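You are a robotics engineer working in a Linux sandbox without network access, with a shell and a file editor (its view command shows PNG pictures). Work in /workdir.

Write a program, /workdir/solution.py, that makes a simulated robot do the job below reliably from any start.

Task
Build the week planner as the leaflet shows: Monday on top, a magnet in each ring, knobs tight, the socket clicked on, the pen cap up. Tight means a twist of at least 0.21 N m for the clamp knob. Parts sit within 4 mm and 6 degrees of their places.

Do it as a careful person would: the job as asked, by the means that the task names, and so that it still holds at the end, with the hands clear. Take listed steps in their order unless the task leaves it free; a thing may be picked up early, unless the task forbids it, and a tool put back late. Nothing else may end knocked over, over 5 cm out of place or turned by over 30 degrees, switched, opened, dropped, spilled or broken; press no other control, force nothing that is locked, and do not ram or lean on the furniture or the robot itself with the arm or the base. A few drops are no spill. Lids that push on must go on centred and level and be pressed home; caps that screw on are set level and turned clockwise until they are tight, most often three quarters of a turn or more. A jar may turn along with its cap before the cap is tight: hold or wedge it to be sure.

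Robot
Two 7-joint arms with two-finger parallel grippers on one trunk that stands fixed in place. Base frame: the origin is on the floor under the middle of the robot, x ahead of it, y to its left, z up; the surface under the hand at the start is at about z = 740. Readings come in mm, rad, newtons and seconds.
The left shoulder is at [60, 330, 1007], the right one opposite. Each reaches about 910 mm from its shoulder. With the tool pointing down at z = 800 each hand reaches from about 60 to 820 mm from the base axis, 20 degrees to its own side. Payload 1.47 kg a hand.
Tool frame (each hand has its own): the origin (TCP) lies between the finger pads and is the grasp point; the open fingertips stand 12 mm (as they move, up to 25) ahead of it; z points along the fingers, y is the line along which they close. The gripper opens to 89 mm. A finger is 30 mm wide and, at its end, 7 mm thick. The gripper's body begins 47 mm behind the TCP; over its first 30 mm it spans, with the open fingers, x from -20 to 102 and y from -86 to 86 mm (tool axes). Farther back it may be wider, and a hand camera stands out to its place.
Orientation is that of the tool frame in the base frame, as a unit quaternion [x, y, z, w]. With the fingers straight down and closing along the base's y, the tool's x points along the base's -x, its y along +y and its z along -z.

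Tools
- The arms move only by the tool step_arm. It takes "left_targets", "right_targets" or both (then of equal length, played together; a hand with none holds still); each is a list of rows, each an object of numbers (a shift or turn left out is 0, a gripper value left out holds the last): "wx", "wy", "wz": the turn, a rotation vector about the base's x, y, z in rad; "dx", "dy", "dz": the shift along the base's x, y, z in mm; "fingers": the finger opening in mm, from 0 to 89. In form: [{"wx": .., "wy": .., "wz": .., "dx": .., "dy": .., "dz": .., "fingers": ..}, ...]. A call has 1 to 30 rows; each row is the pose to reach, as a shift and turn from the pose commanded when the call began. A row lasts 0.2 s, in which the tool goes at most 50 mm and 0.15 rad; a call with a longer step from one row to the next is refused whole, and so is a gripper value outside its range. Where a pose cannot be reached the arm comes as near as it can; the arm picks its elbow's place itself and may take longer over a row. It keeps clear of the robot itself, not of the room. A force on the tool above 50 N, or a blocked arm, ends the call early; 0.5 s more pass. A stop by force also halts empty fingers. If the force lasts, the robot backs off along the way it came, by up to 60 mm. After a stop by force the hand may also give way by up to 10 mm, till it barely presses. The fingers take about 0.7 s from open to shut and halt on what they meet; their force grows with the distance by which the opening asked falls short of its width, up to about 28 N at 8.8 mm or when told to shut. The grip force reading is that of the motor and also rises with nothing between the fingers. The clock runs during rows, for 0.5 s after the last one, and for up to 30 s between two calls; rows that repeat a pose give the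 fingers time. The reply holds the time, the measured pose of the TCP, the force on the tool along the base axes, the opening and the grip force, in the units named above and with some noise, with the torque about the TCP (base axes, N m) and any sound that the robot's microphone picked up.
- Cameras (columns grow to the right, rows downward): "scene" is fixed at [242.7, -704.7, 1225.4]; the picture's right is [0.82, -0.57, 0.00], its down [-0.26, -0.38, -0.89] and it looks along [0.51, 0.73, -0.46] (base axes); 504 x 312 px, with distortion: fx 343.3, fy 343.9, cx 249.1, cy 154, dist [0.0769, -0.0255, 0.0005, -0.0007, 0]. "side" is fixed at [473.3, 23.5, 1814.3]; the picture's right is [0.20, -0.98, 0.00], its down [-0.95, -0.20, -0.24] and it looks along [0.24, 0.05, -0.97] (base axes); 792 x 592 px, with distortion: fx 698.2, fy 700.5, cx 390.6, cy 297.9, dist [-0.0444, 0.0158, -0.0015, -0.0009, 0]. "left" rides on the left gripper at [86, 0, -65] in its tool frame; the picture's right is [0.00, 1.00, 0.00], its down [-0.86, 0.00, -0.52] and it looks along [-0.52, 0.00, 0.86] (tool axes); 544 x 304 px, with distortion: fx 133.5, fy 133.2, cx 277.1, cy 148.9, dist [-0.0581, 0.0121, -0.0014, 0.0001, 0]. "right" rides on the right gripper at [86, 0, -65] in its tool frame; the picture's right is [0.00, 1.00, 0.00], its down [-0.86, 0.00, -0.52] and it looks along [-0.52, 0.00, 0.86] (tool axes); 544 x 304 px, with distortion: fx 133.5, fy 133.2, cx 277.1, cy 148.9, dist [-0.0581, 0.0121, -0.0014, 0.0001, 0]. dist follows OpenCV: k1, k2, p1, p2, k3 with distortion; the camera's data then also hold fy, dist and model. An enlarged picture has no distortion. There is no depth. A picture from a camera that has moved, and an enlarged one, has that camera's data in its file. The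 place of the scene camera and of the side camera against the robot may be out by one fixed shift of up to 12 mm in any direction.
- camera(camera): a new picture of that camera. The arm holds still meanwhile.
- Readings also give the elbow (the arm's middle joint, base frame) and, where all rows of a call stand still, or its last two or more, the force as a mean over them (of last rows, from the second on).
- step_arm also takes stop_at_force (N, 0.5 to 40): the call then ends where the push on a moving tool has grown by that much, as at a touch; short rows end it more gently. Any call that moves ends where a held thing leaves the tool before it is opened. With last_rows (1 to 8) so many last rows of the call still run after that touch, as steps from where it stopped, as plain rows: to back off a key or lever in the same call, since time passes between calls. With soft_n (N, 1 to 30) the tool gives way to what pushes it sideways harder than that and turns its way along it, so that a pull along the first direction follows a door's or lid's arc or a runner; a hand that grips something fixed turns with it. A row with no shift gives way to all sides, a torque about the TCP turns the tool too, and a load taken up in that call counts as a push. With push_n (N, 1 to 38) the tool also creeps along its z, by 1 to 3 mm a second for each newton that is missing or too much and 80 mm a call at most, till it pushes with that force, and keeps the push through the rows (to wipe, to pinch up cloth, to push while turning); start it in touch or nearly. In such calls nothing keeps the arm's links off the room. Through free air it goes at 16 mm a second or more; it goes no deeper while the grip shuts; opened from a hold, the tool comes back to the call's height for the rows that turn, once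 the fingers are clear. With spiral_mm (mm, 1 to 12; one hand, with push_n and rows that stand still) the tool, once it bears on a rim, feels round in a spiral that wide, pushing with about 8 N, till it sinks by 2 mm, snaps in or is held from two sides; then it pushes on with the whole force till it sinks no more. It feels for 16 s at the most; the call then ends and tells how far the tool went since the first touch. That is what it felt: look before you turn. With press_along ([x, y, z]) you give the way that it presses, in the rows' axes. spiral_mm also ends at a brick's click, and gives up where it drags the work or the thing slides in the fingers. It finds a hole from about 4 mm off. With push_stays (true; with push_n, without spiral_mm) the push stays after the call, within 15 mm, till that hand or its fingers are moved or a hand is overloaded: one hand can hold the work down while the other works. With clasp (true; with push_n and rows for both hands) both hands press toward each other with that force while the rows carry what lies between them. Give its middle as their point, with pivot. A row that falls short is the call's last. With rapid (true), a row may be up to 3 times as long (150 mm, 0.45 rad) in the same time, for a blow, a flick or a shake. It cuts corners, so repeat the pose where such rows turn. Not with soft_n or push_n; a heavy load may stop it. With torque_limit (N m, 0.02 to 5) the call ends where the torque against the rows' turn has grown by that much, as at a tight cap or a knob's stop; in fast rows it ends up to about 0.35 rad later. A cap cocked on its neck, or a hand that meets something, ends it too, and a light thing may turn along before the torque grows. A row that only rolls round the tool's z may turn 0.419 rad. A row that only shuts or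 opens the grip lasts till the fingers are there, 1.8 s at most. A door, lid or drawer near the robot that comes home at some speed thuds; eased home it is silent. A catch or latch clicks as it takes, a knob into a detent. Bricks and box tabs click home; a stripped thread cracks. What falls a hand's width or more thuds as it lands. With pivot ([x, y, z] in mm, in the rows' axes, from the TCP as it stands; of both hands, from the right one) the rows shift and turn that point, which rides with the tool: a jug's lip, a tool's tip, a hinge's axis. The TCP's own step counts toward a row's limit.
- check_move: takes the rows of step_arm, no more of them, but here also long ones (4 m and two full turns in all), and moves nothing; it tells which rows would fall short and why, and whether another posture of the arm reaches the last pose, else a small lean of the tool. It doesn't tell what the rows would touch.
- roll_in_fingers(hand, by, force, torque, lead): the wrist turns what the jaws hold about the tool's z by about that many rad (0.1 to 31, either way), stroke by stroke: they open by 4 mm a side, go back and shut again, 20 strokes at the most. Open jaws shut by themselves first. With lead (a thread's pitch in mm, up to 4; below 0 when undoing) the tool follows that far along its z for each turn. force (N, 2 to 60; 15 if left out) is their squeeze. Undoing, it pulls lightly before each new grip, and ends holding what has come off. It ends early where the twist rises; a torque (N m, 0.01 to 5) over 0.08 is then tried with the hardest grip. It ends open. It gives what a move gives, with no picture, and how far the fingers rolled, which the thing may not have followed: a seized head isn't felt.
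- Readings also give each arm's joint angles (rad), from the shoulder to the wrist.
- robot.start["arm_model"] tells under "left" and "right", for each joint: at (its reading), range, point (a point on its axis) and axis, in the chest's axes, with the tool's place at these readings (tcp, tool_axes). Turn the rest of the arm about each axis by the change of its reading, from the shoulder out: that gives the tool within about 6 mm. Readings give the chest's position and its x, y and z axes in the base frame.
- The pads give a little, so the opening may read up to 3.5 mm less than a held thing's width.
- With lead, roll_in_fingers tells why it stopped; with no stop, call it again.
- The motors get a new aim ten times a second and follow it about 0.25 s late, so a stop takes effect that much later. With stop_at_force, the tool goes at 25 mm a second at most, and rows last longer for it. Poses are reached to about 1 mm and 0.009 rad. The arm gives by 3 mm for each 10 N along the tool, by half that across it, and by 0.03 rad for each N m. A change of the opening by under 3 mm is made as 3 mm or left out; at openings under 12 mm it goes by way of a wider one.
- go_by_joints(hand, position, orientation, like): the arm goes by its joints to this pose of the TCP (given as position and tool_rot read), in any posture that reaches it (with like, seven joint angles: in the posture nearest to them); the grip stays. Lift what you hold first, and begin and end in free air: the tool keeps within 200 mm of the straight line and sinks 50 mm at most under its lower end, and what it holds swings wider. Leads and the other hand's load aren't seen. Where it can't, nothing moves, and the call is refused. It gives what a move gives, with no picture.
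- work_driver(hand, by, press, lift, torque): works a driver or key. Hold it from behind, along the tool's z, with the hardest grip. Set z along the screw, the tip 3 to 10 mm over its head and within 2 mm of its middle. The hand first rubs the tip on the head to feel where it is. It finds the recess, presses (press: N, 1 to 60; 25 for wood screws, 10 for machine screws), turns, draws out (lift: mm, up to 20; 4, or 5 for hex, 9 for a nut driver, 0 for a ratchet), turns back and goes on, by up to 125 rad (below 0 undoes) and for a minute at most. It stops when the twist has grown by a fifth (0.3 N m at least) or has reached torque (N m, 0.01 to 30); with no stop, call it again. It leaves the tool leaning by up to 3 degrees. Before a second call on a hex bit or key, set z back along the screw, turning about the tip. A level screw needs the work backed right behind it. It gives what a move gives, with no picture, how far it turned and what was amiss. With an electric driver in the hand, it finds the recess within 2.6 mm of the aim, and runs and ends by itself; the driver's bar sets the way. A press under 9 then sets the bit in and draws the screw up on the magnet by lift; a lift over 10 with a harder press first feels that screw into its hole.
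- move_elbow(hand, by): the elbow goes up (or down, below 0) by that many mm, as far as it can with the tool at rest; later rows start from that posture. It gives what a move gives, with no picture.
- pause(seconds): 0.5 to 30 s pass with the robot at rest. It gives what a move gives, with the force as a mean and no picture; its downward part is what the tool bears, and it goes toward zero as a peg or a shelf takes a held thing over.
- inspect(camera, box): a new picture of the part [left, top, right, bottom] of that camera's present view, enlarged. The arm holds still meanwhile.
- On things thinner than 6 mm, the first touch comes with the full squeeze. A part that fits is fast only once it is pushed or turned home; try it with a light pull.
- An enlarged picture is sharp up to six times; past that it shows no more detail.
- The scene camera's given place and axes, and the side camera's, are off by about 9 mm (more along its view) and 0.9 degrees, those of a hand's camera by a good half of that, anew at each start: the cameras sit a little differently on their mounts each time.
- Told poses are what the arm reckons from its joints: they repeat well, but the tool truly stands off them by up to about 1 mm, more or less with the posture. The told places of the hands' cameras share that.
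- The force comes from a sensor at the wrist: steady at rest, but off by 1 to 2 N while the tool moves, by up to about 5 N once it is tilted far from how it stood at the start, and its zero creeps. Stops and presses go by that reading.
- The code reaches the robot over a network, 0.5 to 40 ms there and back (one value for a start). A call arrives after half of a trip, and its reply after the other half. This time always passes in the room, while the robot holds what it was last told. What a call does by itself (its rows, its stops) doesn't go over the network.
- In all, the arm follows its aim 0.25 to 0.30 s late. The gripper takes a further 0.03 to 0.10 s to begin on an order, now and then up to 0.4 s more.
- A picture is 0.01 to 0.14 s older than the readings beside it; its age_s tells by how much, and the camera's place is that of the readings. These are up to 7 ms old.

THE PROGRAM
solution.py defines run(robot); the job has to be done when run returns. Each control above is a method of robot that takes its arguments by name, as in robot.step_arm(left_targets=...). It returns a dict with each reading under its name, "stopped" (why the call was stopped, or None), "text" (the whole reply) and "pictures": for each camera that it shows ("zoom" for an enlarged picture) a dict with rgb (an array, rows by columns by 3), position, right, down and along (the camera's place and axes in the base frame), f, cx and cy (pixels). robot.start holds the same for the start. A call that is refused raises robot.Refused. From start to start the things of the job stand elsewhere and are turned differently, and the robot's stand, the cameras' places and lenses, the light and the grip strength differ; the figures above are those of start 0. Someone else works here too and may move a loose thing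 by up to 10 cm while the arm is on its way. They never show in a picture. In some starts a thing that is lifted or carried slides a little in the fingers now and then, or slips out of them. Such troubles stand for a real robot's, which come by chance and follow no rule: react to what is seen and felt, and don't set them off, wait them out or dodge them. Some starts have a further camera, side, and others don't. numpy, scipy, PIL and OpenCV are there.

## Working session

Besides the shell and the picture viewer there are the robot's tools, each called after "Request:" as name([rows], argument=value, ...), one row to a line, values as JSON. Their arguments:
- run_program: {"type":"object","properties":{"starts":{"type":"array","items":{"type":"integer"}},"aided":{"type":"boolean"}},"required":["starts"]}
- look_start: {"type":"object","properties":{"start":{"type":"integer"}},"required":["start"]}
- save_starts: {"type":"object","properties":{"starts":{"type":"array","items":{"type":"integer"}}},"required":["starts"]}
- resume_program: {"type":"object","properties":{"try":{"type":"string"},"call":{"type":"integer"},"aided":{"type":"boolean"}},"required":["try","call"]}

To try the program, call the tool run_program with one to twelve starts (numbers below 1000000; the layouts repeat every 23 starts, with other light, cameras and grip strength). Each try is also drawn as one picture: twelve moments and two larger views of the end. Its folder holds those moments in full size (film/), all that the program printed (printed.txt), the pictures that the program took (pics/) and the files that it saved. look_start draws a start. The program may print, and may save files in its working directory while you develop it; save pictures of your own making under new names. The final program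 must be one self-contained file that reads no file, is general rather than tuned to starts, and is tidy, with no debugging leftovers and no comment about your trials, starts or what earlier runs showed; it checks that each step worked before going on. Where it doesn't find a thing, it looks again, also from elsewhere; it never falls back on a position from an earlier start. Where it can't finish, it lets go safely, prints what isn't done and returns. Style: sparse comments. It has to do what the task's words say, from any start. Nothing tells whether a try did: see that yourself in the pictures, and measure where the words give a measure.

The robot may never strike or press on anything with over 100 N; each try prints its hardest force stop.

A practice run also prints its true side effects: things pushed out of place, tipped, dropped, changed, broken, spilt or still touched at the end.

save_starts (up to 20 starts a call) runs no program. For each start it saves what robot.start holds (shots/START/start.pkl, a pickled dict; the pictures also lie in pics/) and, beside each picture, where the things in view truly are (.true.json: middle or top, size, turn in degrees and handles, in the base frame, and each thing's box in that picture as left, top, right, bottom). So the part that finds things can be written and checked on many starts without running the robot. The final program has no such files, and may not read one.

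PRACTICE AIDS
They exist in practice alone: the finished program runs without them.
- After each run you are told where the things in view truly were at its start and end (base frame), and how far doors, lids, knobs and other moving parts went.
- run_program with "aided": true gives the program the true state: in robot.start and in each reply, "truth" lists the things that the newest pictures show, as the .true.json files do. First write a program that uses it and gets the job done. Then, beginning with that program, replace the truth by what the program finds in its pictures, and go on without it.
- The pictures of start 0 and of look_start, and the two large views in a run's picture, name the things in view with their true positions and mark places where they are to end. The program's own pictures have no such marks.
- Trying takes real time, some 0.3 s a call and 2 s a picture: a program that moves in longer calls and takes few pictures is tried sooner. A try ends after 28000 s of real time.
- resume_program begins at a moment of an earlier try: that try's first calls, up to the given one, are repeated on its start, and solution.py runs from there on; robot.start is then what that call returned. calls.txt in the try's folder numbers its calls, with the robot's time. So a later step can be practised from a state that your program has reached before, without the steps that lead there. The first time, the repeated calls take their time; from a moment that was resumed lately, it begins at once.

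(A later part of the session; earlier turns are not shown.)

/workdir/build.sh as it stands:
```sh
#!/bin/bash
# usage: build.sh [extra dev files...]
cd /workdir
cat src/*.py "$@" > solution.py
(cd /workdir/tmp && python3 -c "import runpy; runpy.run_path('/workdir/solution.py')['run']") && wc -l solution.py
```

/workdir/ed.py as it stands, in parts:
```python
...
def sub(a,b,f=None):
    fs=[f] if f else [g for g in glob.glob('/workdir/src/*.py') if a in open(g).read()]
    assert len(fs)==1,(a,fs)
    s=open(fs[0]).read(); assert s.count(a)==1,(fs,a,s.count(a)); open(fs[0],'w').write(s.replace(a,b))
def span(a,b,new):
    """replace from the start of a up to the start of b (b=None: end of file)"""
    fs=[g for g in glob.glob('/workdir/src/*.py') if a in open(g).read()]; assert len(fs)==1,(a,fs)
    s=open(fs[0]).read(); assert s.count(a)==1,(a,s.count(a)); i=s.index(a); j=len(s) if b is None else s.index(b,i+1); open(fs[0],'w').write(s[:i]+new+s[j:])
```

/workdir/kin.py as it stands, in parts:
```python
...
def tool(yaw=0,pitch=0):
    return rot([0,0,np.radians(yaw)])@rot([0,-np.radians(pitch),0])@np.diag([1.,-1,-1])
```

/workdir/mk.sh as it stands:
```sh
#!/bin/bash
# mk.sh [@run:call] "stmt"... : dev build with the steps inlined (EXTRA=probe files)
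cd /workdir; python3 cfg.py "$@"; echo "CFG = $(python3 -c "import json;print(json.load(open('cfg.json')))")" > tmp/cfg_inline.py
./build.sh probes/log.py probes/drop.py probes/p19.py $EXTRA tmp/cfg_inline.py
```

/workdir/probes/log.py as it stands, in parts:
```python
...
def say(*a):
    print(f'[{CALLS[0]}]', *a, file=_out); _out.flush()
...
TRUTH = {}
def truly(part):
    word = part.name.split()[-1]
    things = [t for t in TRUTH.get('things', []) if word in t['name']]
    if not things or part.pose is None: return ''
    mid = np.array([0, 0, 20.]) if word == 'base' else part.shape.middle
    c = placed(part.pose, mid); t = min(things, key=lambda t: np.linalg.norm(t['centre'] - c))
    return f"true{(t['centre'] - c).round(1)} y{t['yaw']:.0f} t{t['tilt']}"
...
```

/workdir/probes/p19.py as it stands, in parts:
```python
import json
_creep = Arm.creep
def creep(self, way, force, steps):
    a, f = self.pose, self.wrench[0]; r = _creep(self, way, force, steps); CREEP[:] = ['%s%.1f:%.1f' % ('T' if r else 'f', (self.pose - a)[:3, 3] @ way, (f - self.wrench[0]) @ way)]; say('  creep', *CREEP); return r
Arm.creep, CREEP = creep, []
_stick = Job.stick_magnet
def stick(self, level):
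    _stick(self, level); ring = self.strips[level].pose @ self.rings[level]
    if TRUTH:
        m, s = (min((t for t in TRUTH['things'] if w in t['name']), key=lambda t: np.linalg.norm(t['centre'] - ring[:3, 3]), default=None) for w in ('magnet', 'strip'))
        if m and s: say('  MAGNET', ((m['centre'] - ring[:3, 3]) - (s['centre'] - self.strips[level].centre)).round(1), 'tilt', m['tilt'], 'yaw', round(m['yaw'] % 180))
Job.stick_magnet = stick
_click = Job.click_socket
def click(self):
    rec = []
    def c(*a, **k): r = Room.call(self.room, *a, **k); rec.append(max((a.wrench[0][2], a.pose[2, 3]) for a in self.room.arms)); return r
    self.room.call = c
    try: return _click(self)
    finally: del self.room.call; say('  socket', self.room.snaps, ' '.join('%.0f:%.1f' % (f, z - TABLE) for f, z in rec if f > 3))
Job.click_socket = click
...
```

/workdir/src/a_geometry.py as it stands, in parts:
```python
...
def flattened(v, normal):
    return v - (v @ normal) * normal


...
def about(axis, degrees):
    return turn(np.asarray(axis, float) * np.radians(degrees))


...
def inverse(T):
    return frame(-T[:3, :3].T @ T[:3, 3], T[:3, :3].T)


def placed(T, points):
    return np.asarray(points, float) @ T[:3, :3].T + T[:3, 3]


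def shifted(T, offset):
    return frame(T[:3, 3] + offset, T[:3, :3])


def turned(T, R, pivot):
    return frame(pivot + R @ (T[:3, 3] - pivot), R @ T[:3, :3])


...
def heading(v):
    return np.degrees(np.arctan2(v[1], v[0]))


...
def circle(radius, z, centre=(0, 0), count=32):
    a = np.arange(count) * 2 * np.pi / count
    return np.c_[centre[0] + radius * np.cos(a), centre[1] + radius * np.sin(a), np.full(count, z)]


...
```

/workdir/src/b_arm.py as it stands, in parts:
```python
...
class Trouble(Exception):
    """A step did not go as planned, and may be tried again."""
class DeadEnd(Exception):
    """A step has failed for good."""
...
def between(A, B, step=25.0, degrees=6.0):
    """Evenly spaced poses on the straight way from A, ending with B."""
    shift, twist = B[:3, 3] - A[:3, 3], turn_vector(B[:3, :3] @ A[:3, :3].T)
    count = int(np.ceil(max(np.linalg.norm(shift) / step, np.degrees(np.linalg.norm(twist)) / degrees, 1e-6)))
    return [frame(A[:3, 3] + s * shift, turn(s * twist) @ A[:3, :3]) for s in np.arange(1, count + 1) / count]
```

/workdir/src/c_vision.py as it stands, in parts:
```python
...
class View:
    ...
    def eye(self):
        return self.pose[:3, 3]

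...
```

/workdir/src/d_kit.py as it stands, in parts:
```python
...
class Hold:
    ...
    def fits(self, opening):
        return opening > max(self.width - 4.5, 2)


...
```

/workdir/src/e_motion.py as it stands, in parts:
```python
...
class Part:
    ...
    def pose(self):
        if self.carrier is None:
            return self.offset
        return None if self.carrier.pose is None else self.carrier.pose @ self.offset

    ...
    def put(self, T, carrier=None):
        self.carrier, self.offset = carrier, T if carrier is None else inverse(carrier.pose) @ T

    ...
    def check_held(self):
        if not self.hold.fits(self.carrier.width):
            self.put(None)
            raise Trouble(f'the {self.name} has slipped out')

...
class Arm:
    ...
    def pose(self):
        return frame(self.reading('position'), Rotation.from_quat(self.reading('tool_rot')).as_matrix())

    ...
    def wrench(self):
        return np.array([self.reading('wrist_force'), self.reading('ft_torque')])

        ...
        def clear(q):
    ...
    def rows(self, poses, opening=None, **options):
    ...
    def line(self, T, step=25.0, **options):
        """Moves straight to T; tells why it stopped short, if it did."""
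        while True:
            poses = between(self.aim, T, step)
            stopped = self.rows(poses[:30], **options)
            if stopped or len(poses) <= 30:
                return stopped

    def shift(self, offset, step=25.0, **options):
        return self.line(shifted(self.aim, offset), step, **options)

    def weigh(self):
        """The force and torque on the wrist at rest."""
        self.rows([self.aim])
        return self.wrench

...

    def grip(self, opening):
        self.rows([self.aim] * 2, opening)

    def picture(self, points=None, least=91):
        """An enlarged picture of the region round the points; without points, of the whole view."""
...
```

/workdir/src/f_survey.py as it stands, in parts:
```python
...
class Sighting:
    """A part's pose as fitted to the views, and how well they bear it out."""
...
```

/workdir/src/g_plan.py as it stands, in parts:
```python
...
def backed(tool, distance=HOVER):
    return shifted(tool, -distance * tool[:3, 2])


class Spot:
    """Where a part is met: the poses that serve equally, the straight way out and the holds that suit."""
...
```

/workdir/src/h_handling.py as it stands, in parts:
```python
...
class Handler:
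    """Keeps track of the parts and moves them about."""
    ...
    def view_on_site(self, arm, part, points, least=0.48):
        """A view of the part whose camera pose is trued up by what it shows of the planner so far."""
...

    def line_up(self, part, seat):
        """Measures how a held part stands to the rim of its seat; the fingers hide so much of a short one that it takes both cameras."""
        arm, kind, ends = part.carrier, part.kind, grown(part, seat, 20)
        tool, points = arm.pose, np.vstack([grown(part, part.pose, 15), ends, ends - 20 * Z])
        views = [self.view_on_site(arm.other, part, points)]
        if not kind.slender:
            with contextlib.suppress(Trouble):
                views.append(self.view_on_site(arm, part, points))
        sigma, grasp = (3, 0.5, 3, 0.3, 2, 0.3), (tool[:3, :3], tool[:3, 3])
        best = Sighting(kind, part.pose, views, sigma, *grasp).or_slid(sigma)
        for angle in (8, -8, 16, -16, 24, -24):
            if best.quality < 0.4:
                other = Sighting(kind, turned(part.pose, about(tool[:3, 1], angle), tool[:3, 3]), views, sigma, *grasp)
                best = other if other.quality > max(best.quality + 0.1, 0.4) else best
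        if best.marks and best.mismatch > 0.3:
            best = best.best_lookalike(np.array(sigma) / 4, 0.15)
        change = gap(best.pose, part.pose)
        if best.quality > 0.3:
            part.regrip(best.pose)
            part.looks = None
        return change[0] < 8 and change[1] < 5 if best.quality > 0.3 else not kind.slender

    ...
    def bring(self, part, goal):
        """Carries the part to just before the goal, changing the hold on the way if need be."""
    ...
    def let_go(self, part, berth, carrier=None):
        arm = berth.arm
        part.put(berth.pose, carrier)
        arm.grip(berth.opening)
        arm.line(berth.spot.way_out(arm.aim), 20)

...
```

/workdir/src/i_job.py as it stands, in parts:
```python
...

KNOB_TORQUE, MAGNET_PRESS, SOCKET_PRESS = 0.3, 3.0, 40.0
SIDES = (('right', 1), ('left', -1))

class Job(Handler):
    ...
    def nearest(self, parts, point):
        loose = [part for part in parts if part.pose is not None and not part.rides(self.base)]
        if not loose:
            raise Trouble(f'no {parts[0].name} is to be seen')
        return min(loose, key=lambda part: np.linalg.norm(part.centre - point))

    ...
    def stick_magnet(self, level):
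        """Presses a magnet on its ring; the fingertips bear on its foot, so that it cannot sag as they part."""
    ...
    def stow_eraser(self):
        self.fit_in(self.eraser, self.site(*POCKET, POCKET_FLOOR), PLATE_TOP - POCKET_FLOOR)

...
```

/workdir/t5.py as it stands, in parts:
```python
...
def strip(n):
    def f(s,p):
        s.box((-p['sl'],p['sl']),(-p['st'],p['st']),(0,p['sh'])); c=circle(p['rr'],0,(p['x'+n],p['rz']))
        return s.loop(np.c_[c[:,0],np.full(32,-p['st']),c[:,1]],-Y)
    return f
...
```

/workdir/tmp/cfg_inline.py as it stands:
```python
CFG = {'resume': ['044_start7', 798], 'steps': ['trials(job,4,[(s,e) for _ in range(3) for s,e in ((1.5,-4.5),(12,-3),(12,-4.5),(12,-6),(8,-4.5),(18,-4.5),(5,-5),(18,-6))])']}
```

```bash
cd /workdir && cut -c1-190 runs/055*/dev.txt | ./sq | sed 's/array//;s/base true//;s/ y-9.*//'
```

```text
[799] TRIAL r0 [35.97 -0.09 15.07]
[808] TRIAL (1.5, -4.5) -0.0 after [1 -1 0] hand [0.8 -1.1 -2.8] F [-1.1 0.8 3.9] (2, ([0.3, 0.2, 2])) None [-3 2 0]
[817] TRIAL (12, -3) 0.01 after [0 0 0] hand [0.2 -1 -1.4] F [-1.1 1.2 4.3] (2, ([-0.5, 0.2, 1.6])) None [-3 2 0]
[828] TRIAL (12, -4.5) -0.01 after [0 0 0] hand [1.4 -0.9 -2.9] F [-0.1 0.7 3.7] (4, ([0.1, 0.1, 2.9])) None [-3 1 1]
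[840] TRIAL (12, -6) 0.19 after [1 -3 0] hand [1.5 -1.5 -4.1] F [0.6 0.3 3.6] (5, ([0.9, 0.2, 1.9])) None [-3 1 1]
[850] TRIAL (8, -4.5) 0.04 after [1 -1 0] hand [0.5 -1.1 -3.1] F [-1 0.8 4.4] (2, ([0.7, 0 , 1.6])) None [-4 1 0]
[862] TRIAL (18, -4.5) 0.2 after [0 0 0] hand [0.2 -0.5 -2.7] F [-1.9 1.9 4.6] (5, ([1 , 0.3, 1.7])) None [-3 1 1]
[870] TRIAL (5, -5) -0.0 after [1 0 0] hand [0.4 -0.6 -4.2] F [0.2 0.2 2.8] (0, ([0.2, 0.2, 2.8])) None [-4 1 0]
[883] TRIAL (18, -6) 0.01 after [1 -1 0] hand [1.2 -0.3 -4.4] F [-0.3 1.6 4.5] (6, ([0.6, -0.2, 2])) None [-3 1 1]
[895] TRIAL (1.5, -4.5) 0.01 after [1 0 1] hand [0.8 -0.4 -2.6] F [-0.7 1.1 4.2] (5, ([-0.2, 0 , 1.3])) None [-3 1 1]
[904] TRIAL (12, -3) 0.0 after [0 0 0] hand [0.6 -0.8 -1.5] F [-1.3 1.2 4.1] (2, ([0.3, 0 , 1.5])) None [-3 1 0]
[917] TRIAL (12, -4.5) -0.0 after [-1 0 0] hand [0 -0.2 -3.5] F [-1.7 2 4.4] (6, ([0.2, 0.1, 1.2])) None [-3 1 1]
[929] TRIAL (12, -6) 0.23 after [0 -3 0] hand [1 -1.5 -4.3] F [0.2 0.2 3.9] (5, ([0.4, 0.1, 2.9])) None [-3 1 1]
[940] TRIAL (8, -4.5) 0.01 after [0 0 0] hand [1.1 -1 -2.1] F [-0.7 0.2 4.2] (3, ([0.2, 0 , 1.6])) None [-3 1 0]
[951] TRIAL (18, -4.5) 0.0 after [-1 0 0] hand [0 -0.9 -2.9] F [-1.4 0.8 4.5] (4, ([0.5, -0.1, 1.9])) None [-3 1 1]
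[963] TRIAL (5, -5) 0.24 after [-1 1 -1] hand [0.8 -0.4 -3.5] F [-1.2 2.3 4.7] (5, ([0.6, 0.4, 1.5])) None [-3 1 1]
[976] TRIAL (18, -6) 0.19 after [-1 0 0] hand [0.2 0 -4.6] F [-1.7 2.2 4.7] (5, ([0.7, 0.4, 1.8])) None [-3 1 1]
[984] TRIAL (1.5, -4.5) -0.0 after [1 1 0] hand [0.5 -0.7 -3] F [-0.1 0.5 2.9] (0, ([-0.1, 0.5, 2.9])) None [-3 1 0]
[993] TRIAL (12, -3) 0.01 after [1 0 0] hand [0.8 -1.5 -1] F [-0.5 0.2 4.2] (2, ([0.2, 0.1, 1.9])) None [-3 1 0]
[1003] TRIAL (12, -4.5) 0.26 after [0 1 0] hand [0.9 -0.8 -2.5] F [-0.7 1.3 4.4] (3, ([-0.2, 0.4, 3])) None [-3 1 1]
[1017] TRIAL (12, -6) 0.23 after [1 -1 0] hand [1.9 -1.3 -3.4] F [0.6 0.4 3.8] (6, ([0.6, 0.1, 2.3])) None [-3 1 1]
[1025] TRIAL (8, -4.5) 0.0 after [1 1 0] hand [0.8 -1.2 -3.3] F [-0.3 -0.2 3] (0, ([-0.3, -0.2, 3])) None [-3 1 0]
[1035] TRIAL (18, -4.5) 0.3 after [0 -1 -1] hand [0.8 -2.2 -2.6] F [-0.2 0.1 3.7] (3, ([0 , 0 , 2.2])) None [-3 1 1]
[1044] TRIAL (5, -5) 0.0 after [1 1 0] hand [0.5 -1.2 -3.5] F [-0.1 0.1 3.7] (1, ([-0.3, 0 , 2.9])) None [-3 1 0]
[1056] TRIAL (18, -6) 0.0 after [0 1 0] hand [0.3 -0.1 -5.1] F [-1.9 2.2 4.4] (5, ([0.4, -0.2, 1.5])) None [-2 1 1]
```

```bash
cd /workdir && sed -n '/def stick_magnet/,/def stow_eraser/p' bak/src_08/i_job.py; grep -n "def slide" -A12 bak/src_08/e_motion.py runs/050*/solution.py 2>/dev/null | grep -v slide_strip | head -30; ls runs/050*; grep -n "def make_cling" -A26 runs/050*/*.py | cut -c1-170
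```

```text
    def stick_magnet(self, level):
        """Sets a magnet on its ring with the fingers at its sides, and slides it to the middle if it settles off it."""
        ring = self.strips[level].pose @ self.rings[level]
        magnet, out, around = self.nearest(self.magnets, ring[:3, 3]), ring[:3, 2], placed(ring, circle(70, 0))
        spot = Spot([ring @ spin for spin in magnet.kind.spins[6::12]], 35 * out, lambda hold: hold.tool[2, 2] < -0.8)
        berth = self.bring(magnet, spot)
        arm, seated = berth.arm, berth.pose @ inverse(magnet.offset)
        self.view_on_site(arm, magnet, around, 0.35)
        rest = arm.weigh()[0]
        arm.line(shifted(seated, 8 * out), 8, stop_at_force=3)
        for allowed in (2.2, 2.2, 2.5, 2.8, 3.1, 3.5, 4.0):
            self.make_cling(magnet, out, rest)
            magnet.put(berth.pose, self.base)
            arm.grip(berth.opening)
            views = [self.view_on_site(arm, magnet, around, 0)]
            sighting = Sighting(magnet.kind, ring, views, (4, 4, 0.7, 0.5, 0.5, 0), ring[:3, :3])
            seen, miss = sighting.quality > 0.12, ring[:3, :2] @ placed(inverse(ring), sighting.pose[:3, 3])[:2]
            if seen and np.linalg.norm(miss) < allowed:
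                return arm.line(backed(arm.aim), 20)
            arm.shift(flattened(miss * seen + (seated - arm.aim)[:3, 3], out), 5, stop_at_force=5)
            arm.grip(4)
            if arm.width < 10:
                self.let_go(magnet, berth)
                magnet.put(None)
                raise Trouble('the magnet has fallen off')
            arm.slide(seated, out)
            magnet.put(berth.pose, arm)
        self.let_go(magnet, berth, self.base)
        raise DeadEnd('the magnet does not stay in its ring')

    @staticmethod
    def make_cling(magnet, out, rest):
        """Touches the held magnet to its strip, afresh if need be, till a light pull shows that it clings."""
        arm = magnet.carrier
        for _ in range(15):
            arm.creep(-out, 1.2, 20, rest)
            touching = arm.aim
            if arm.creep(out, 1.2, 6, rest):
                return arm.creep(-out, 0, 8, rest)
            arm.line(shifted(touching, 28 * out), 8)
            magnet.check_held()
            rest = arm.weigh()[0]
            arm.line(shifted(touching, 1.2 * out), 30)
        arm.shift(35 * out, 8)
        raise Trouble('the magnet does not cling')

    def stow_eraser(self):
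bak/src_08/e_motion.py:293:    def slide(self, T, normal):
bak/src_08/e_motion.py-294-        """Draws the tool to T against friction, without leaving the plane across this normal."""
bak/src_08/e_motion.py-295-        for _ in range(4):
bak/src_08/e_motion.py-296-            offset = flattened((T - self.pose)[:3, 3], normal)
bak/src_08/e_motion.py-297-            if np.linalg.norm(offset) < 0.7 or self.shift(offset, 1, stop_at_force=10):
bak/src_08/e_motion.py-298-                break
bak/src_08/e_motion.py-299-        self.shift(flattened((T - self.aim)[:3, 3], normal))
bak/src_08/e_motion.py-300-
bak/src_08/e_motion.py-301-    def weigh(self):
bak/src_08/e_motion.py-302-        """The force and torque on the wrist at rest."""
bak/src_08/e_motion.py-303-        self.rows([self.aim])
bak/src_08/e_motion.py-304-        return self.wrench
bak/src_08/e_motion.py-305-
--
runs/050_start7/solution.py-2004-        height = RIDGE_TOP + level * STRIP_HEIGHT
runs/050_start7/solution.py-2005-        self.fit_in(self.strips[level], self.site(0, RIDGE_Y, height), POST_FOOT + POST_BODY - height)
runs/050_start7/solution.py-2006-
runs/050_start7/solution.py-2007-    def lay_rail(self):
runs/050_start7/solution.py-2008-        self.fit_in(self.rail, self.site(0, RIDGE_Y, POST_FOOT + POST_BODY), POST_LENGTH - POST_BODY)
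runs/050_start7/solution.py-2009-
runs/050_start7/solution.py-2010-    def screw_knob(self, side):
runs/050_start7/solution.py-2011-        """Sets a knob on its stud, centres the fingers on it and turns it till it is tight."""
runs/050_start7/solution.py-2012-        goal = self.site(side * STUD_X, RIDGE_Y, RAIL_TOP)
runs/050_start7/solution.py-2013-        knob, depth = self.nearest(self.knobs, goal[:3, 3]), POST_FOOT + POST_LENGTH - RAIL_TOP
runs/050_start7/solution.py-2014-        berth = self.insert(knob, goal, depth, lambda hold: hold.tool[2, 2] < -0.999, slack=depth - 3.5)
runs/050_start7/solution.py-2015-        arm = berth.arm
calls.txt
dev.txt
film
film.png
log.pkl
pics
printed.txt
solution.py
```

```bash
cd /workdir && sed -n '/^def trials/,/^CFG/p' runs/050*/solution.py | cut -c1-220; grep TRIAL runs/050*/dev.txt | cut -c1-150 | ./sq | head -20
```

```text
def trials(job, level, plan):
    ring = job.strips[level].pose @ job.rings[level]
    magnet, out, along = job.nearest(job.magnets, ring[:3, 3]), ring[:3, 2], ring[:3, 0]
    spot = Spot([ring @ spin for spin in magnet.kind.spins[6::12]], 35 * out, lambda hold: hold.tool[2, 2] < -0.95)
    berth = job.bring(magnet, spot)
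    arm, seated = berth.arm, berth.pose @ inverse(magnet.offset)
    rest = arm.weigh()
    def F(): return (arm.wrench - rest)[0] @ out
    def st(): return '%.1f:%.1f' % ((arm.pose - seated)[:3, 3] @ out, F())
    def lat(): return round((arm.pose - seated)[:3, 3] @ along, 1)
    def pull():
        for _ in range(9):
            arm.shift(0.8 * out)
            if F() < -1.5: return 'CLING', st()
        return 'no', st()
    def touch():
        rec = []
        for _ in range(20):
            arm.shift(-0.8 * out); rec.append(st())
            if F() > 1.2: break
        return rec
    def off():
        arm.creep(-out, 2.5, 10); arm.shift(8 * out, 30); return 'off', st()
    arm.line(shifted(seated, 7 * out), 8, stop_at_force=3)
    rec = touch(); r = pull(); say('TRIAL', level, 'first', *rec, *r); sign = -np.sign(job.rings[level][0, 3] + 0.1)
    for how in plan:
        o = off() if r[0] == 'CLING' else ()
        if how == 'A':
            arm.line(shifted(seated, 45 * out), 10); arm.line(shifted(seated, 7 * out), 10)
            rec = touch()[-7:]
        else:
            rec = touch()[-1:] + [lat()]; arm.shift(0.5 * out)
            s = arm.shift(sign * 38 * along, 1.3, stop_at_force=3); sign = -sign
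            rec += [bool(s), lat(), st()]
        r = pull(); say('TRIAL', level, how, *o, '|', *rec, *r)
        if arm.width < 10: say('TRIAL lost'); break
    arm.creep(-out, 1.5, 14); magnet.put(berth.pose, job.base); arm.grip(36); arm.line(backed(arm.aim), 20)
    arm.picture(); say('TRIAL base', truly(job.base), truly(magnet))
CFG = {'resume': ['044_start7', 798], 'steps': ["trials(job,4,'AAAAAABBBB')", "trials(job,0,'AAAAAAAABBBB')"]}
[834] TRIAL 4 first 6.0:0.0 4.6:0.1 4.8:0.1 3.7:0.1 2.5:0.2 2.7:0.2 1.8:0.2 0.1:0.2 0.3:0.3 -0.6:0.1 -1.1:1.4 CLING 1.8:-2.3
[860] TRIAL 4 A off 8.6:-0.0 | 2.2:0.2 1.2:-0.1 1.2:-0.0 0.1:0.1 -0.9:0.7 -1.2:0.6 -2.1:1.5 CLING 1.7:-2.9
[885] TRIAL 4 A off 9.5:0.0 | 1.8:-0.4 1.7:-0.4 1.0:0.3 -0.2:0.5 -0.3:0.4 -1.0:1.1 -1.8:1.5 CLING 2.0:-1.7
[913] TRIAL 4 A off 7.6:0.6 | 3.4:0.6 3.6:0.4 2.5:0.5 1.4:0.4 1.5:0.3 0.6:0.5 -0.5:1.5 no 6.5:0.3
[934] TRIAL 4 A | 3.9:0.5 3.0:0.7 3.1:0.7 1.6:0.5 0.6:0.7 0.2:0.5 -0.4:1.3 no 6.9:0.5
[955] TRIAL 4 A | 3.8:0.7 2.6:0.6 2.8:0.6 1.7:0.5 0.3:0.7 0.3:0.6 -0.1:1.4 no 6.9:0.6
[977] TRIAL 4 A | 3.7:0.5 2.7:0.4 1.9:0.3 0.5:0.7 0.4:0.4 -0.0:1.1 -1.0:1.8 no 5.8:0.3
[996] TRIAL 4 B | -0.5:1.5 -0.0 False -38.1 -0.1:0.9 no 7.0:0.2
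[1017] TRIAL 4 B | -0.7:1.5 -38.5 False -0.9 -0.6:0.4 no 5.9:0.2
[1037] TRIAL 4 B | -0.0:1.2 -0.5 False -38.1 0.2:0.4 no 7.6:0.2
[1059] TRIAL 4 B | -1.4:1.7 -38.2 False -0.6 -1.3:1.0 no 5.6:0.2
[1074] TRIAL base true[0 1 0] y-90 t0 true[0.2 0.1 -5.1] y-90 t92
[1102] TRIAL 0 first 6.7:0.2 5.6:-0.1 4.8:-0.1 4.3:0.1 3.2:-0.1 1.8:0.0 1.7:1.0 1.4:2.5 CLING 1.6:-2.9
[1122] TRIAL 0 A off 9.8:-0.4 | 6.9:0.0 6.4:-0.3 4.7:-0.0 4.7:-0.1 4.4:2.0 no 10.0:-0.4
[1136] TRIAL 0 A | 6.8:-0.2 5.6:-0.2 5.1:1.3 no 11.9:-0.3
[1150] TRIAL 0 A | 6.2:-0.0 6.0:0.6 5.9:2.6 no 11.9:-0.5
[1164] TRIAL 0 A | 6.8:-0.5 6.1:-0.2 5.8:1.5 no 11.4:-0.5
[1178] TRIAL 0 A | 6.2:-0.4 5.9:0.0 5.8:1.7 no 11.4:-0.3
[1192] TRIAL 0 A | 6.3:0.1 6.3:-0.0 5.9:2.4 no 11.6:-0.5
[1206] TRIAL 0 A | 6.3:-0.1 5.9:1.1 5.8:2.4 no 11.7:-0.5
```

```bash
cd /workdir && cat > probes/p21.py <<'E'
def trials(job, level, plan, held=False):
    ring = job.strips[level].pose @ job.rings[level]; strip = job.strips[level]
    magnet, out, along = job.nearest(job.magnets, ring[:3, 3]), ring[:3, 2], ring[:3, 0]
    if held:
        arm = job.room.left; arm.aim = seated = arm.pose; magnet.put(ring, arm)
    else:
        spot = Spot([ring @ spin for spin in magnet.kind.spins[6::12]], 35 * out, lambda hold: hold.tool[2, 2] < -0.95)
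        berth = job.bring(magnet, spot); arm, seated = berth.arm, berth.pose @ inverse(magnet.offset)
    def true(word, c): return np.array(min((t for t in TRUTH['things'] if word in t['name']), key=lambda t: np.linalg.norm(t['centre'] - c))['centre'])
    def rel():
        arm.picture(); return ((true('magnet', magnet.centre) - true('strip', strip.centre)) @ ring[:3, :3] - (job.rings[level][0, 3], 0, 15)).round()
    def twist():
        a, w = arm.aim, arm.wrench; arm.line(turned(a, about(out, 3), magnet.pose[:3, 3])); d = w - arm.wrench; arm.line(a)
        return round(d[1] @ out, 2)
    def F(): return (arm.wrench - rest)[0] @ out
    def touch():
        for n in range(25):
            if F() > 1.2: break
            arm.shift(-0.8 * out)
        return n
    def depth(): return (arm.aim - seated)[:3, 3] @ out
    at, plan, fresh = 0, list(plan), True
    while plan:
        arm.line(shifted(seated, (at + 34) * out), 10); rest = arm.weigh(); s = None
        if fresh:
            how = 'slow'; arm.line(shifted(seated, (at + 8) * out), 10)
        else:
            how = step, over = plan.pop(0)
            s = arm.rows(between(arm.aim, shifted(seated, (at - over) * out), step) + [shifted(seated, at * out)])
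        f = F(); n = touch(); at = depth(); t = twist()
        say('TRIAL', level, how, t, rel(), 'F %.1f' % f, n, 'at %.1f' % at, s or '', truly(job.base))
        fresh = t > 0.06 and not fresh
        if t > 0.06 and plan: arm.shift(8 * out, 30); at += 2
        if arm.width < 10: say('TRIAL lost'); break
    magnet.put(ring, job.base); arm.grip(36); arm.line(backed(arm.aim), 20)
E
EXTRA=probes/p21.py ./mk.sh @044_start7:798 "trials(job,4,[(s,e) for _ in range(3) for s,e in ((11,6),(11,8),(15,6),(15,8),(15,10),(22,8),(23,11),(8,6))],True)"
```

```text
2431 solution.py
```

Request:
resume_program(try="052_start7", call=895, aided=true)

```text
start 7: the program ran to its end; ended at 1709 s after 379 calls; force stops 0; side effects: none; picture: runs/056_start7/film.png
truly, at the start (base frame, mm): planner base middle [699.0, 53.0, 760.0], turned -115.0 degrees; grooved post middle [714.0, -154.0, 751.0], turned -82.0 degrees; grooved post middle [696.0, -228.0, 751.0], turned -89.0 degrees; head rail middle [666.0, -284.0, 750.0], turned 4.0 degrees; day strip middle [729.0, 360.0, 759.0], turned -90.0 degrees; pin magnet middle [559.0, 146.0, 751.0], turned -70.0 degrees; day strip middle [553.0, 373.0, 755.0], turned -90.0 degrees; pin magnet middle [531.0, 94.0, 751.0], turned -107.0 degrees; day strip middle [787.0, 340.0, 743.0], turned -91.0 degrees; pin magnet middle [531.0, 46.0, 751.0], turned -88.0 degrees; day strip middle [573.0, 353.0, 743.0], turned -90.0 degrees; pin magnet middle [555.0, -9.0, 751.0], turned -87.0 degrees; day strip middle [671.0, 333.0, 759.0], turned -105.0 degrees; pin magnet middle [535.0, -97.0, 751.0], turned -76.0 degrees; planner pen middle [825.0, 320.0, 751.0], turned -180.0 degrees; mini eraser middle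 [879.0, -278.0, 753.0], turned -8.0 degrees
truly, at the end (base frame, mm): planner base middle [620.0, 23.0, 760.0], turned -91.0 degrees; grooved post middle [642.0, 137.0, 857.0], turned -91.0 degrees; grooved post middle [640.0, -93.0, 857.0], turned 89.0 degrees; head rail middle [641.0, 23.0, 944.0], turned 89.0 degrees; day strip middle [640.0, 22.0, 795.0], turned -91.0 degrees; pin magnet middle [521.0, 220.0, 752.0], turned -85.0 degrees; day strip middle [641.0, 21.0, 825.0], turned -91.0 degrees; pin magnet middle [531.0, 94.0, 751.0], turned -107.0 degrees; day strip middle [641.0, 22.0, 855.0], turned -91.0 degrees; pin magnet middle [626.0, -15.0, 911.0], turned -90.0 degrees; day strip middle [641.0, 22.0, 885.0], turned -91.0 degrees; pin magnet middle [561.0, -179.0, 752.0], turned -72.0 degrees; day strip middle [641.0, 23.0, 915.0], turned -91.0 degrees; pin magnet middle [535.0, -97.0, 751.0], turned -76.0 degrees; planner pen middle [825.0, 320.0, 751.0], turned -180.0 degrees; mini eraser middle [879.0, -278.0, 753.0], turned -8.0 degrees
```

```bash
cd /workdir && cut -c1-190 runs/056*/dev.txt | ./sq | sed 's/^[^ ]* TRIAL//;s/true//;s/ t0//'
```

```text
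 4 slow -0.0 [1 0 0] F -0.0 11 at -0.8 [-3 2 0] y-91
 4 (11, 6) 0.01 [0 0 1] F 1.9 0 at -0.8 [-3 2 0] y-91
 4 (11, 8) -0.01 [0 1 1] F 1.4 0 at -0.8 [-3 2 0] y-91
 4 (15, 6) -0.0 [-1 0 1] F 1.4 0 at -0.8 [-3 2 0] y-91
 4 (15, 8) 0.01 [-1 0 1] F 1.4 0 at -0.8 [-3 2 0] y-91
 4 (15, 10) 0.18 [1 -2 0] F 1.3 0 at -0.8 [-3 1 0] y-91
 4 slow -0.0 [1 0 0] F 0.3 12 at -0.4 [-3 1 0] y-91
 4 (22, 8) -0.0 [1 0 0] F 1.2 0 at -0.4 [-3 1 0] y-91
 4 (23, 11) 0.23 [0 0 0] F 0.3 2 at -2.0 [-3 2 0] y-91
 4 slow -0.01 [2 0 0] F 0.1 11 at -0.8 [-3 2 0] y-91
 4 (8, 6) 0.22 [3 0 0] F 1.8 0 at -0.8 [-3 2 0] y-91
 4 slow 0.01 [2 1 0] F -0.1 12 at -0.4 [-3 2 0] y-91
 4 (11, 6) 0.0 [1 1 0] F 0.0 1 at -1.2 [-3 2 0] y-91
 4 (11, 8) 0.0 [1 1 0] F 1.4 0 at -1.2 [-3 2 0] y-91
 4 (15, 6) 0.0 [1 0 0] F 1.1 1 at -2.0 [-3 2 0] y-91
 4 (15, 8) 0.23 [2 -2 0] F 2.2 0 at -2.0 [-3 2 0] y-91
 4 slow -0.01 [2 1 0] F 0.4 11 at -0.8 [-3 2 0] y-91
 4 (15, 10) -0.0 [2 1 0] F 1.3 0 at -0.8 [-3 2 0] y-91
 4 (22, 8) 0.22 [3 2 0] F 0.7 1 at -1.6 [-3 2 0] y-91
 4 slow 0.0 [3 1 0] F 0.0 13 at -2.0 [-3 2 0] y-91
 4 (23, 11) 0.25 [1 0 0] F 2.2 0 at -2.0 [-3 2 0] y-91
 4 slow 0.0 [2 2 0] F -0.1 12 at -1.6 [-3 2 0] y-91
 4 (8, 6) 0.25 [1 1 0] F 1.5 0 at -1.6 [-3 2 0] y-91
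 4 slow 0.01 [2 2 0] F 0.1 13 at -2.0 [-3 2 0] y-91
 4 (11, 6) 0.25 [4 0 -1] F 2.3 0 at -2.0 [-3 3 0] y-91
 4 slow 0.01 [2 2 0] F 0.2 12 at -1.6 [-3 3 0] y-91
 4 (11, 8) -0.0 [2 1 0] F 1.9 0 at -1.6 [-3 3 0] y-91
 4 (15, 6) 0.0 [2 2 0] F 1.8 0 at -1.6 [-3 3 0] y-91
 4 (15, 8) -0.01 [2 2 0] F 1.6 0 at -1.6 [-3 3 0] y-91
 4 (15, 10) 0.26 [3 -1 0] F 1.3 0 at -1.6 [-3 3 0] y-91
 4 slow 0.01 [2 2 0] F -0.2 13 at -2.0 [-3 3 0] y-91
 4 (22, 8) 0.22 [2 0 0] F 2.1 0 at -2.0 [-3 3 0] y-91
 4 slow 0.0 [3 2 0] F -0.1 12 at -1.6 [-3 3 0] y-91
 4 (23, 11) 0.25 [3 0 0] F 1.3 0 at -1.6 [-3 3 0] y-91
 4 slow -0.01 [2 2 0] F 0.3 11 at -0.4 [-3 3 0] y-91
 4 (8, 6) -0.0 [2 2 0] F 0.4 2 at -2.0 [-3 3 0] y-91
```

```bash
cd /workdir
for r in runs/046_start10 runs/046_start1 runs/046_start13 runs/047_start7 runs/049_start7; do grep -E "MAGNET|see magnet|site" $r/dev.txt | grep -B2 MAGNET | grep -v '^--' | cut -c1-110 | ./sq | sed 's/^[^ ]* //;s/eye.*//;s/mm [0-9.]* //' | paste - - - ; done; sed -n 1,200p src/c_vision.py | sed -n '/^class Fit/,$p'
```

```text
site 136 q 0.78 n 370 d [-0.67 0.56 0.35] [-0.21 -0.23 0.09] 	see magnet [136] q 0.36 s 0.36 n 141 d [-0.07 -0.45 -0.5] [0 -0.06 -0.24]	MAGNET [-12 -0.5 0] tilt 90 yaw 90
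site 147 q 0.79 n 371 d [-0.19 0.38 0.63] [-0.08 -0.47 -0.07] 	see magnet [147] q 0.38 s 0.38 n 150 d [-0.16 -0.11 -3.28] [0 0.09 0.24]	MAGNET [-12 1 -4] tilt 90 yaw 90
site 153 q 0.68 n 395 d [-0.55 -0.14 0.61] [-0.13 -0.34 -0.11] 	see magnet [153] q 0.40 s 0.40 n 150 d [-0.23 -0.15 -0.85] [0 0.14 -0.15]	MAGNET [-11.9 -1 -0.9] tilt 90 yaw 27
site 159 q 0.56 n 378 d [-0.57 0.02 0.44] [-0.27 0 -0.12] 	see magnet [159] q 0.47 s 0.47 n 165 d [-0.28 -0.26 0] [0 -0.13 -0.16]	MAGNET [-12 -1 0.9] tilt 90 yaw 90
site 165 q 0.47 n 495 d [-1.7 0.79 -0.19] [-0.36 0.27 -0.28] 	see magnet [165] q 0.40 s 0.40 n 154 d [-0.63 -0.59 1.27] [0 -0.12 0.09]	MAGNET [-12 0.5 2] tilt 90 yaw 89
site 115 q 0.81 n 362 d [-1.16 -0.23 0.08] [-0.05 -0.27 0] 	see magnet [115] q 0.40 s 0.40 n 136 d [-0.16 -0.34 -0.45] [0 0 0.03]	MAGNET [-11.9 1 -0.1] tilt 90 yaw 90
site 121 q 0.81 n 354 d [-0.92 -0.22 0.57] [0.03 -0.56 0.06] 	see magnet [121] q 0.36 s 0.36 n 150 d [-0.21 -0.22 -0.84] [0 0.02 0.04]	MAGNET [-11 0 -1] tilt 90 yaw 90
site 127 q 0.64 n 434 d [-0.94 -0.47 -0.72] [-0.01 -0.18 0.03] 	see magnet [127] q 0.52 s 0.52 n 150 d [-0.1 0.1 1.22] [0 0.05 0.22]	MAGNET [-11.8 1 0.9] tilt 90 yaw 90
site 133 q 0.66 n 397 d [-1.36 -0.53 -0.55] [0.23 -0.26 0.25] 	see magnet [133] q 0.46 s 0.46 n 150 d [-0.2 0.28 0.67] [0 0.01 -0.02]	MAGNET [-12.1 1.5 1] tilt 90 yaw 90
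site 5 q 0.79 n 553 d [-0.16 1.19 0.13] [-0.03 0.61 0.13] 	see magnet [5] q 0.52 s 0.52 n 150 d [0.06 -0.7 -0.93] [0 -0.1 0.01]	MAGNET [-11.9 -0.5 0] tilt 90 yaw 90
site 30 q 0.62 n 513 d [-1.58 5.32 -0.77] [-0.07 0.04 0] 	see magnet [30] q 0.21 s 0.21 n 147 d [-0.46 -6.53 -5.94] [0 -0.06 0.23]	MAGNET [-13.1 -7.5 -6.1] tilt 104 yaw 79
site 47 q 0.58 n 566 d [0.84 5.51 0.1] [0.41 0.53 0.32] 	see magnet [47] q 0.47 s 0.47 n 167 d [-0.42 -5.54 -3.49] [0 -0.14 -0.04]	MAGNET [-11.1 -6.5 -2.2] tilt 90 yaw 90
site 60 q 0.52 n 479 d [-0.51 6.06 0.15] [-0.1 -0.37 0.56] 	see magnet [60] q 0.16 s 0.16 n 139 d [-0.1 -7.87 0.42] [0 0.01 0.03]	MAGNET [-15 -6.5 -13] tilt 126 yaw 99
site 67 q 0.44 n 415 d [-0.68 6.12 0.08] [0.15 -0.13 0.29] 	see magnet [67] q 0.13 s 0.18 n 96 d [0.02 -6.03 1.06] [0 0.02 -0.01]	MAGNET [-12.1 -5.5 -1.1] tilt 91 yaw 91
class Fit:
    """The pose near a guess at which a shape's edges lie on the edges in the views.

    shots pairs the shape with each view. sigma tells how far the guess may be out: along the axes in mm,
    then about them in degrees. A seventh unknown lets the whole outline look a little fat or thin.
    """

    def __init__(self, shots, guess, sigma, colour=None, axes=np.eye(3), pivot=None):
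        self.sigma = sigma = np.maximum(np.r_[sigma, 0.2], 1e-3)
        self.pose, self.score, self.count, self.spread = guess, 0.0, 0, sigma
        pivot = placed(guess, shots[0][0].middle) if pivot is None else pivot
        total = np.zeros(7)
        for reach, slacks in ((None, (2, 1.5, 1)), (5, (2, 1, 0.7)), (3, (0.7, 0.5, 0.5))):
            traces = [Trace(shape, self.pose, view, colour, axes, pivot, sigma, reach) for shape, view in shots]
            self.traces = traces = [trace for trace in traces if trace.count]
            self.count = sum(trace.weight.sum() for trace in traces)
            if self.count < 4:
                self.score = 0.0
                return
            self.share_out()
            starts = self.search() if reach is None else [np.zeros(7)]
            move = max((self.descend(start, total, slacks) for start in starts), key=lambda r: r[0])[1]
            self.pose = shifted(turned(self.pose, turn(axes @ np.radians(move[3:6])), pivot), axes @ move[:3])
            pivot, total = pivot + axes @ move[:3], np.r_[(total + move)[:6], 0]
        self.score = sum(trace.match(move, 1.5)[1] @ trace.stake for trace in traces) / self.count

    def share_out(self):
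        """Gives more say to edges that alone fix a direction, such as the ends of a long part."""
        H = np.diag(self.sigma ** -2.0) + sum(t.rates.T @ (t.rates * t.weight[:, None]) for t in self.traces)
        levers = [np.sum(t.rates @ np.linalg.inv(H) * t.rates, 1) for t in self.traces]
        mean = sum(lever @ t.weight for lever, t in zip(levers, self.traces)) / self.count
        for lever, trace in zip(levers, self.traces):
            trace.stake = 0.5 + 0.5 * lever / mean

    def search(self):
        random = np.random.default_rng(0)
        moves = np.vstack([np.zeros(7), random.normal(size=(1500, 7)) * self.sigma * 1.2])
        slack = max(1, max(trace.reach for trace in self.traces) // 10)
        for scale in (0.3, 0.12, 0):
            votes = sum(trace.votes(moves, slack) for trace in self.traces) / self.count
            best = moves[np.argsort(0.003 * np.sum((moves / self.sigma) ** 2, 1) - votes)[:12]]
            moves = np.vstack([best, np.repeat(best, 50, 0) + random.normal(size=(600, 7)) * self.sigma * scale])
            slack = max(1, slack // 2)
        return np.vstack([best[:3], np.zeros(7)])

    def descend(self, move, total, slacks):
        for slack in np.repeat(slacks, 2):
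            H, g, support = np.diag(self.sigma ** -2.0), -total / self.sigma ** 2, 0
            for trace in self.traces:
                offsets, weights = trace.match(move, slack)
                H = H + 2 * trace.rates.T @ (trace.rates * weights[:, None])
                g = g + 2 * trace.rates.T @ (weights * offsets)
                support += weights @ trace.stake
            move = np.linalg.solve(H, g)
        self.spread = np.sqrt(np.diag(np.linalg.inv(H)))
        return support / self.count - 0.003 * np.sum(((total + move) / self.sigma) ** 2), move
```

```bash
cd /workdir && cp -r src bak/src_10 && cat ed.py && python3 - <<'E'
from ed import *
span('    def stick_magnet(self, level):','    def stow_eraser(self):','''    def stick_magnet(self, level):
        """Sets a magnet on its ring; one that lands off the middle is plucked off and set again."""
        strip, ring = self.strips[level], self.strips[level].pose @ self.rings[level]
        magnet, out, around = self.nearest(self.magnets, ring[:3, 3]), ring[:3, 2], placed(ring, circle(70, 0))
        spot = Spot([ring @ spin for spin in magnet.kind.spins[6::12]], 35 * out, lambda hold: hold.tool[2, 2] < -0.95)
        berth, bias = self.bring(magnet, spot), Z
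        arm, seat = berth.arm, inverse(strip.pose) @ berth.pose
        for allowed, least in MAGNET_GOES:
            self.follow_base(arm, magnet, around)
            self.make_cling(magnet, strip.pose @ seat, bias)
            magnet.put(strip.pose @ seat, self.base)
            arm.grip(berth.opening)
            views, ring = [self.follow_base(arm, magnet, around)], strip.pose @ self.rings[level]
            sighting = Sighting(magnet.kind, ring, views, (3, 3, 0.7, 0.5, 0.5, 0), ring[:3, :3])
            seen, miss = sighting.quality > least, flattened((sighting.pose - ring)[:3, 3], out)
            if seen and np.linalg.norm(miss) < allowed:
                return arm.line(backed(arm.aim), 20)
            arm.grip(4)
            if not magnet.hold.fits(arm.width):
                self.let_go(magnet, berth)
                magnet.put(None)
                raise Trouble('the magnet has fallen off')
            magnet.put(sighting.pose @ inverse(ring) @ magnet.pose if seen else magnet.pose, arm)
            arm.shift(8 * out, 30)
            arm.shift(27 * out, 10)
            bias = bias - seen * miss / 2
        raise DeadEnd('the magnet does not stay in its ring')

    @staticmethod
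    def make_cling(magnet, seat, bias):
        """Touches a held magnet to its strip till it resists a twist.

        Eased in, it may snatch at the strip and tear loose again; it is then drawn back and dabbed on briskly.
        """
        arm, out = magnet.carrier, seat[:3, 2]
        tool, rest = seat @ inverse(magnet.offset), arm.weigh()[0]
        arm.line(shifted(tool, 7 * out), 8, stop_at_force=3)
        for lead in DAB_LEADS:
            arm.creep(-out, MAGNET_PRESS, rest)
            touching, torque = arm.aim, arm.wrench[1]
            arm.line(turned(touching, about(out, 3), magnet.centre))
            resistance = (torque - arm.wrench[1]) @ out
            arm.line(touching)
            if resistance > 0.06:
                return
            touching = shifted(touching, flattened((tool - touching)[:3, 3], out) + bias)
            arm.line(shifted(touching, 34 * out), 10)
            magnet.check_held()
            rest = arm.weigh()[0]
            arm.rows([shifted(touching, depth * out) for depth in (17 - lead / 2, -lead, 0)])
        arm.shift(8 * out, 30)
        arm.shift(27 * out, 10)
        raise Trouble('the magnet does not cling')

''')
sub("KNOB_TORQUE, MAGNET_PRESS, SOCKET_PRESS = 0.3, 3.0, 40.0\n","""KNOB_TORQUE, MAGNET_PRESS, SOCKET_PRESS = 0.3, 1.2, 40.0
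MAGNET_GOES = ((2.4, 0.25), (2.6, 0.22), (2.8, 0.18), (3.0, 0.12), (3.3, 0.1), (3.7, 0.05), (4.0, 0.05))
DAB_LEADS = (11, 13, 10, 12, 14, 9) * 3
""")
span('    def creep(self, way, force, steps):','    def grip(self, opening):','''    def creep(self, way, force, rest):
        """Takes small steps along the way till they meet this force."""
        for _ in range(20):
            if (rest - self.wrench[0]) @ way < force:
                self.shift(0.8 * way)

''')
sub('''    def line_up(self, part, seat):''','''    def follow_base(self, arm, part, points):
        """Takes a view on site and notes from it how the planner has shifted on the table."""
        base, view, centre = self.room.parts[0], self.view_on_site(arm, part, points, 0.3), points.mean(0)
        drift = arm.pose @ arm.mount @ inverse(view.pose)
        drift = shifted(turned(np.eye(4), about(Z, heading(drift[:3, 0])), centre), flattened(placed(drift, centre) - centre, Z))
        base.put(drift @ base.pose)
        view.pose = drift @ view.pose
        return view

    def line_up(self, part, seat):''')
s=open('probes/p19.py').read()
a=s.index('_creep = Arm.creep'); b=s.index('_click = Job.click_socket')
s=s[:a]+'''_creep = Arm.creep
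def creep(self, way, force, rest):
    a, f = self.aim, (rest - self.wrench[0]) @ way; _creep(self, way, force, rest); CREEP.append('%.1fN+%.1f' % (f, (self.aim - a)[:3, 3] @ way))
Arm.creep, CREEP = creep, []
_follow = Handler.follow_base
def follow(self, arm, part, points):
    v = _follow(self, arm, part, points)
    if CREEP:
        level = min(self.rings, key=lambda l: abs(self.strips[l].centre[2] - part.centre[2])); ring = self.strips[level].pose @ self.rings[level]; t = ''
        m, s = (min((t for t in TRUTH.get('things', []) if w in t['name']), key=lambda t: np.linalg.norm(t['centre'] - ring[:3, 3]), default=None) for w in ('magnet', 'strip'))
        if m and s: t = f"{((m['centre'] - ring[:3, 3]) - (s['centre'] - self.strips[level].centre)).round(1)} t{m['tilt']}"
        say('  MAGNET', level, *CREEP, t, 'base', truly(self.base)); CREEP.clear()
    return v
Handler.follow_base = follow
def fussy(n):
    global MAGNET_GOES
    MAGNET_GOES = ((0, 0.25),) * n + MAGNET_GOES
'''+s[b:]
open('probes/p19.py','w').write(s)
E
grep -n "def flattened" -A3 src/*.py; grep -n "def turned" -A4 src/*.py; grep -n "creep" src/*.py dry*.py; cat ev.sh; ./mk.sh @044_start7:798 "fussy(3)" "tolerant(13)"
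```

```text
import glob
def sub(a,b,f=None):
    fs=[f] if f else [g for g in glob.glob('/workdir/src/*.py') if a in open(g).read()]
    assert len(fs)==1,(a,fs)
    s=open(fs[0]).read(); assert s.count(a)==1,(fs,a,s.count(a)); open(fs[0],'w').write(s.replace(a,b))
def span(a,b,new):
    """replace from the start of a up to the start of b (b=None: end of file)"""
    fs=[g for g in glob.glob('/workdir/src/*.py') if a in open(g).read()]; assert len(fs)==1,(a,fs)
    s=open(fs[0]).read(); assert s.count(a)==1,(a,s.count(a)); i=s.index(a); j=len(s) if b is None else s.index(b,i+1); open(fs[0],'w').write(s[:i]+new+s[j:])
src/a_geometry.py:23:def flattened(v, normal):
src/a_geometry.py-24-    return v - (v @ normal) * normal
src/a_geometry.py-25-
src/a_geometry.py-26-
src/a_geometry.py:57:def turned(T, R, pivot):
src/a_geometry.py-58-    return frame(pivot + R @ (T[:3, 3] - pivot), R @ T[:3, :3])
src/a_geometry.py-59-
src/a_geometry.py-60-
src/a_geometry.py-61-def gap(A, B):
src/e_motion.py:298:    def creep(self, way, force, rest):
src/i_job.py:190:            arm.creep(-out, MAGNET_PRESS, rest)
dry_hooks.py:31:Arm.creep=lambda s,way,f,n: s.shift((8 if n>10 else 0.01)*way) or True
#!/bin/bash
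# ev.sh [n runs] [width] : notable events of the newest runs
for k in $(seq ${1:-2} -1 1); do /workdir/last.sh ${2:-150} . $k | grep '^/\|DROPPED\|TROUBLE\|EXAMINE\|FAILED\|CRASH\|END\|MAGNET\|REFUSED\|left the tool\|MISSING\|socket [0-9]' | grep -v 'stopped on its way' | sed 's/; the commanded pose.*//; s/go_by_joints\|step_arm//'; done
2447 solution.py
```

Request:
resume_program(try="044_start7", call=798, aided=true)

```text
start 7: the program ran to its end; ended at 5393 s after 3719 calls; force stops 0; side effects: none; picture: runs/057_start7/film.png
truly, at the start (base frame, mm): planner base middle [699.0, 53.0, 760.0], turned -115.0 degrees; grooved post middle [714.0, -154.0, 751.0], turned -82.0 degrees; grooved post middle [696.0, -228.0, 751.0], turned -89.0 degrees; head rail middle [666.0, -284.0, 750.0], turned 4.0 degrees; day strip middle [729.0, 360.0, 759.0], turned -90.0 degrees; pin magnet middle [559.0, 146.0, 751.0], turned -70.0 degrees; day strip middle [553.0, 373.0, 755.0], turned -90.0 degrees; pin magnet middle [531.0, 94.0, 751.0], turned -107.0 degrees; day strip middle [787.0, 340.0, 743.0], turned -91.0 degrees; pin magnet middle [531.0, 46.0, 751.0], turned -88.0 degrees; day strip middle [573.0, 353.0, 743.0], turned -90.0 degrees; pin magnet middle [555.0, -9.0, 751.0], turned -87.0 degrees; day strip middle [671.0, 333.0, 759.0], turned -105.0 degrees; pin magnet middle [535.0, -97.0, 751.0], turned -76.0 degrees; planner pen middle [825.0, 320.0, 751.0], turned -180.0 degrees; mini eraser middle [879.0, -278.0, 753.0], turned -8.0 degrees
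truly, at the end (base frame, mm): planner base middle [640.0, 25.0, 760.0], turned -93.0 degrees; grooved post middle [665.0, 139.0, 856.0], turned -93.0 degrees; grooved post middle [655.0, -91.0, 856.0], turned 87.0 degrees; head rail middle [659.0, 24.0, 944.0], turned 87.0 degrees; day strip middle [660.0, 22.0, 795.0], turned -93.0 degrees; pin magnet middle [521.0, 220.0, 752.0], turned -85.0 degrees; day strip middle [660.0, 25.0, 825.0], turned -93.0 degrees; pin magnet middle [644.0, -12.0, 917.0], turned -93.0 degrees; day strip middle [660.0, 24.0, 855.0], turned -93.0 degrees; pin magnet middle [616.0, 81.0, 758.0], turned -143.0 degrees; day strip middle [660.0, 22.0, 885.0], turned -93.0 degrees; pin magnet middle [642.0, -46.0, 854.0], turned -105.0 degrees; day strip middle [660.0, 22.0, 915.0], turned -93.0 degrees; pin magnet middle [645.0, 24.0, 886.0], turned 88.0 degrees; planner pen middle [601.0, -86.0, 835.0], turned -61.0 degrees; mini eraser middle [541.0, -178.0, 753.0], turned 0.0 degrees
FAILED 16 the magnet is out of reach
FAILED 17 the magnet is out of reach
FAILED 18 the eraser is out of reach
```

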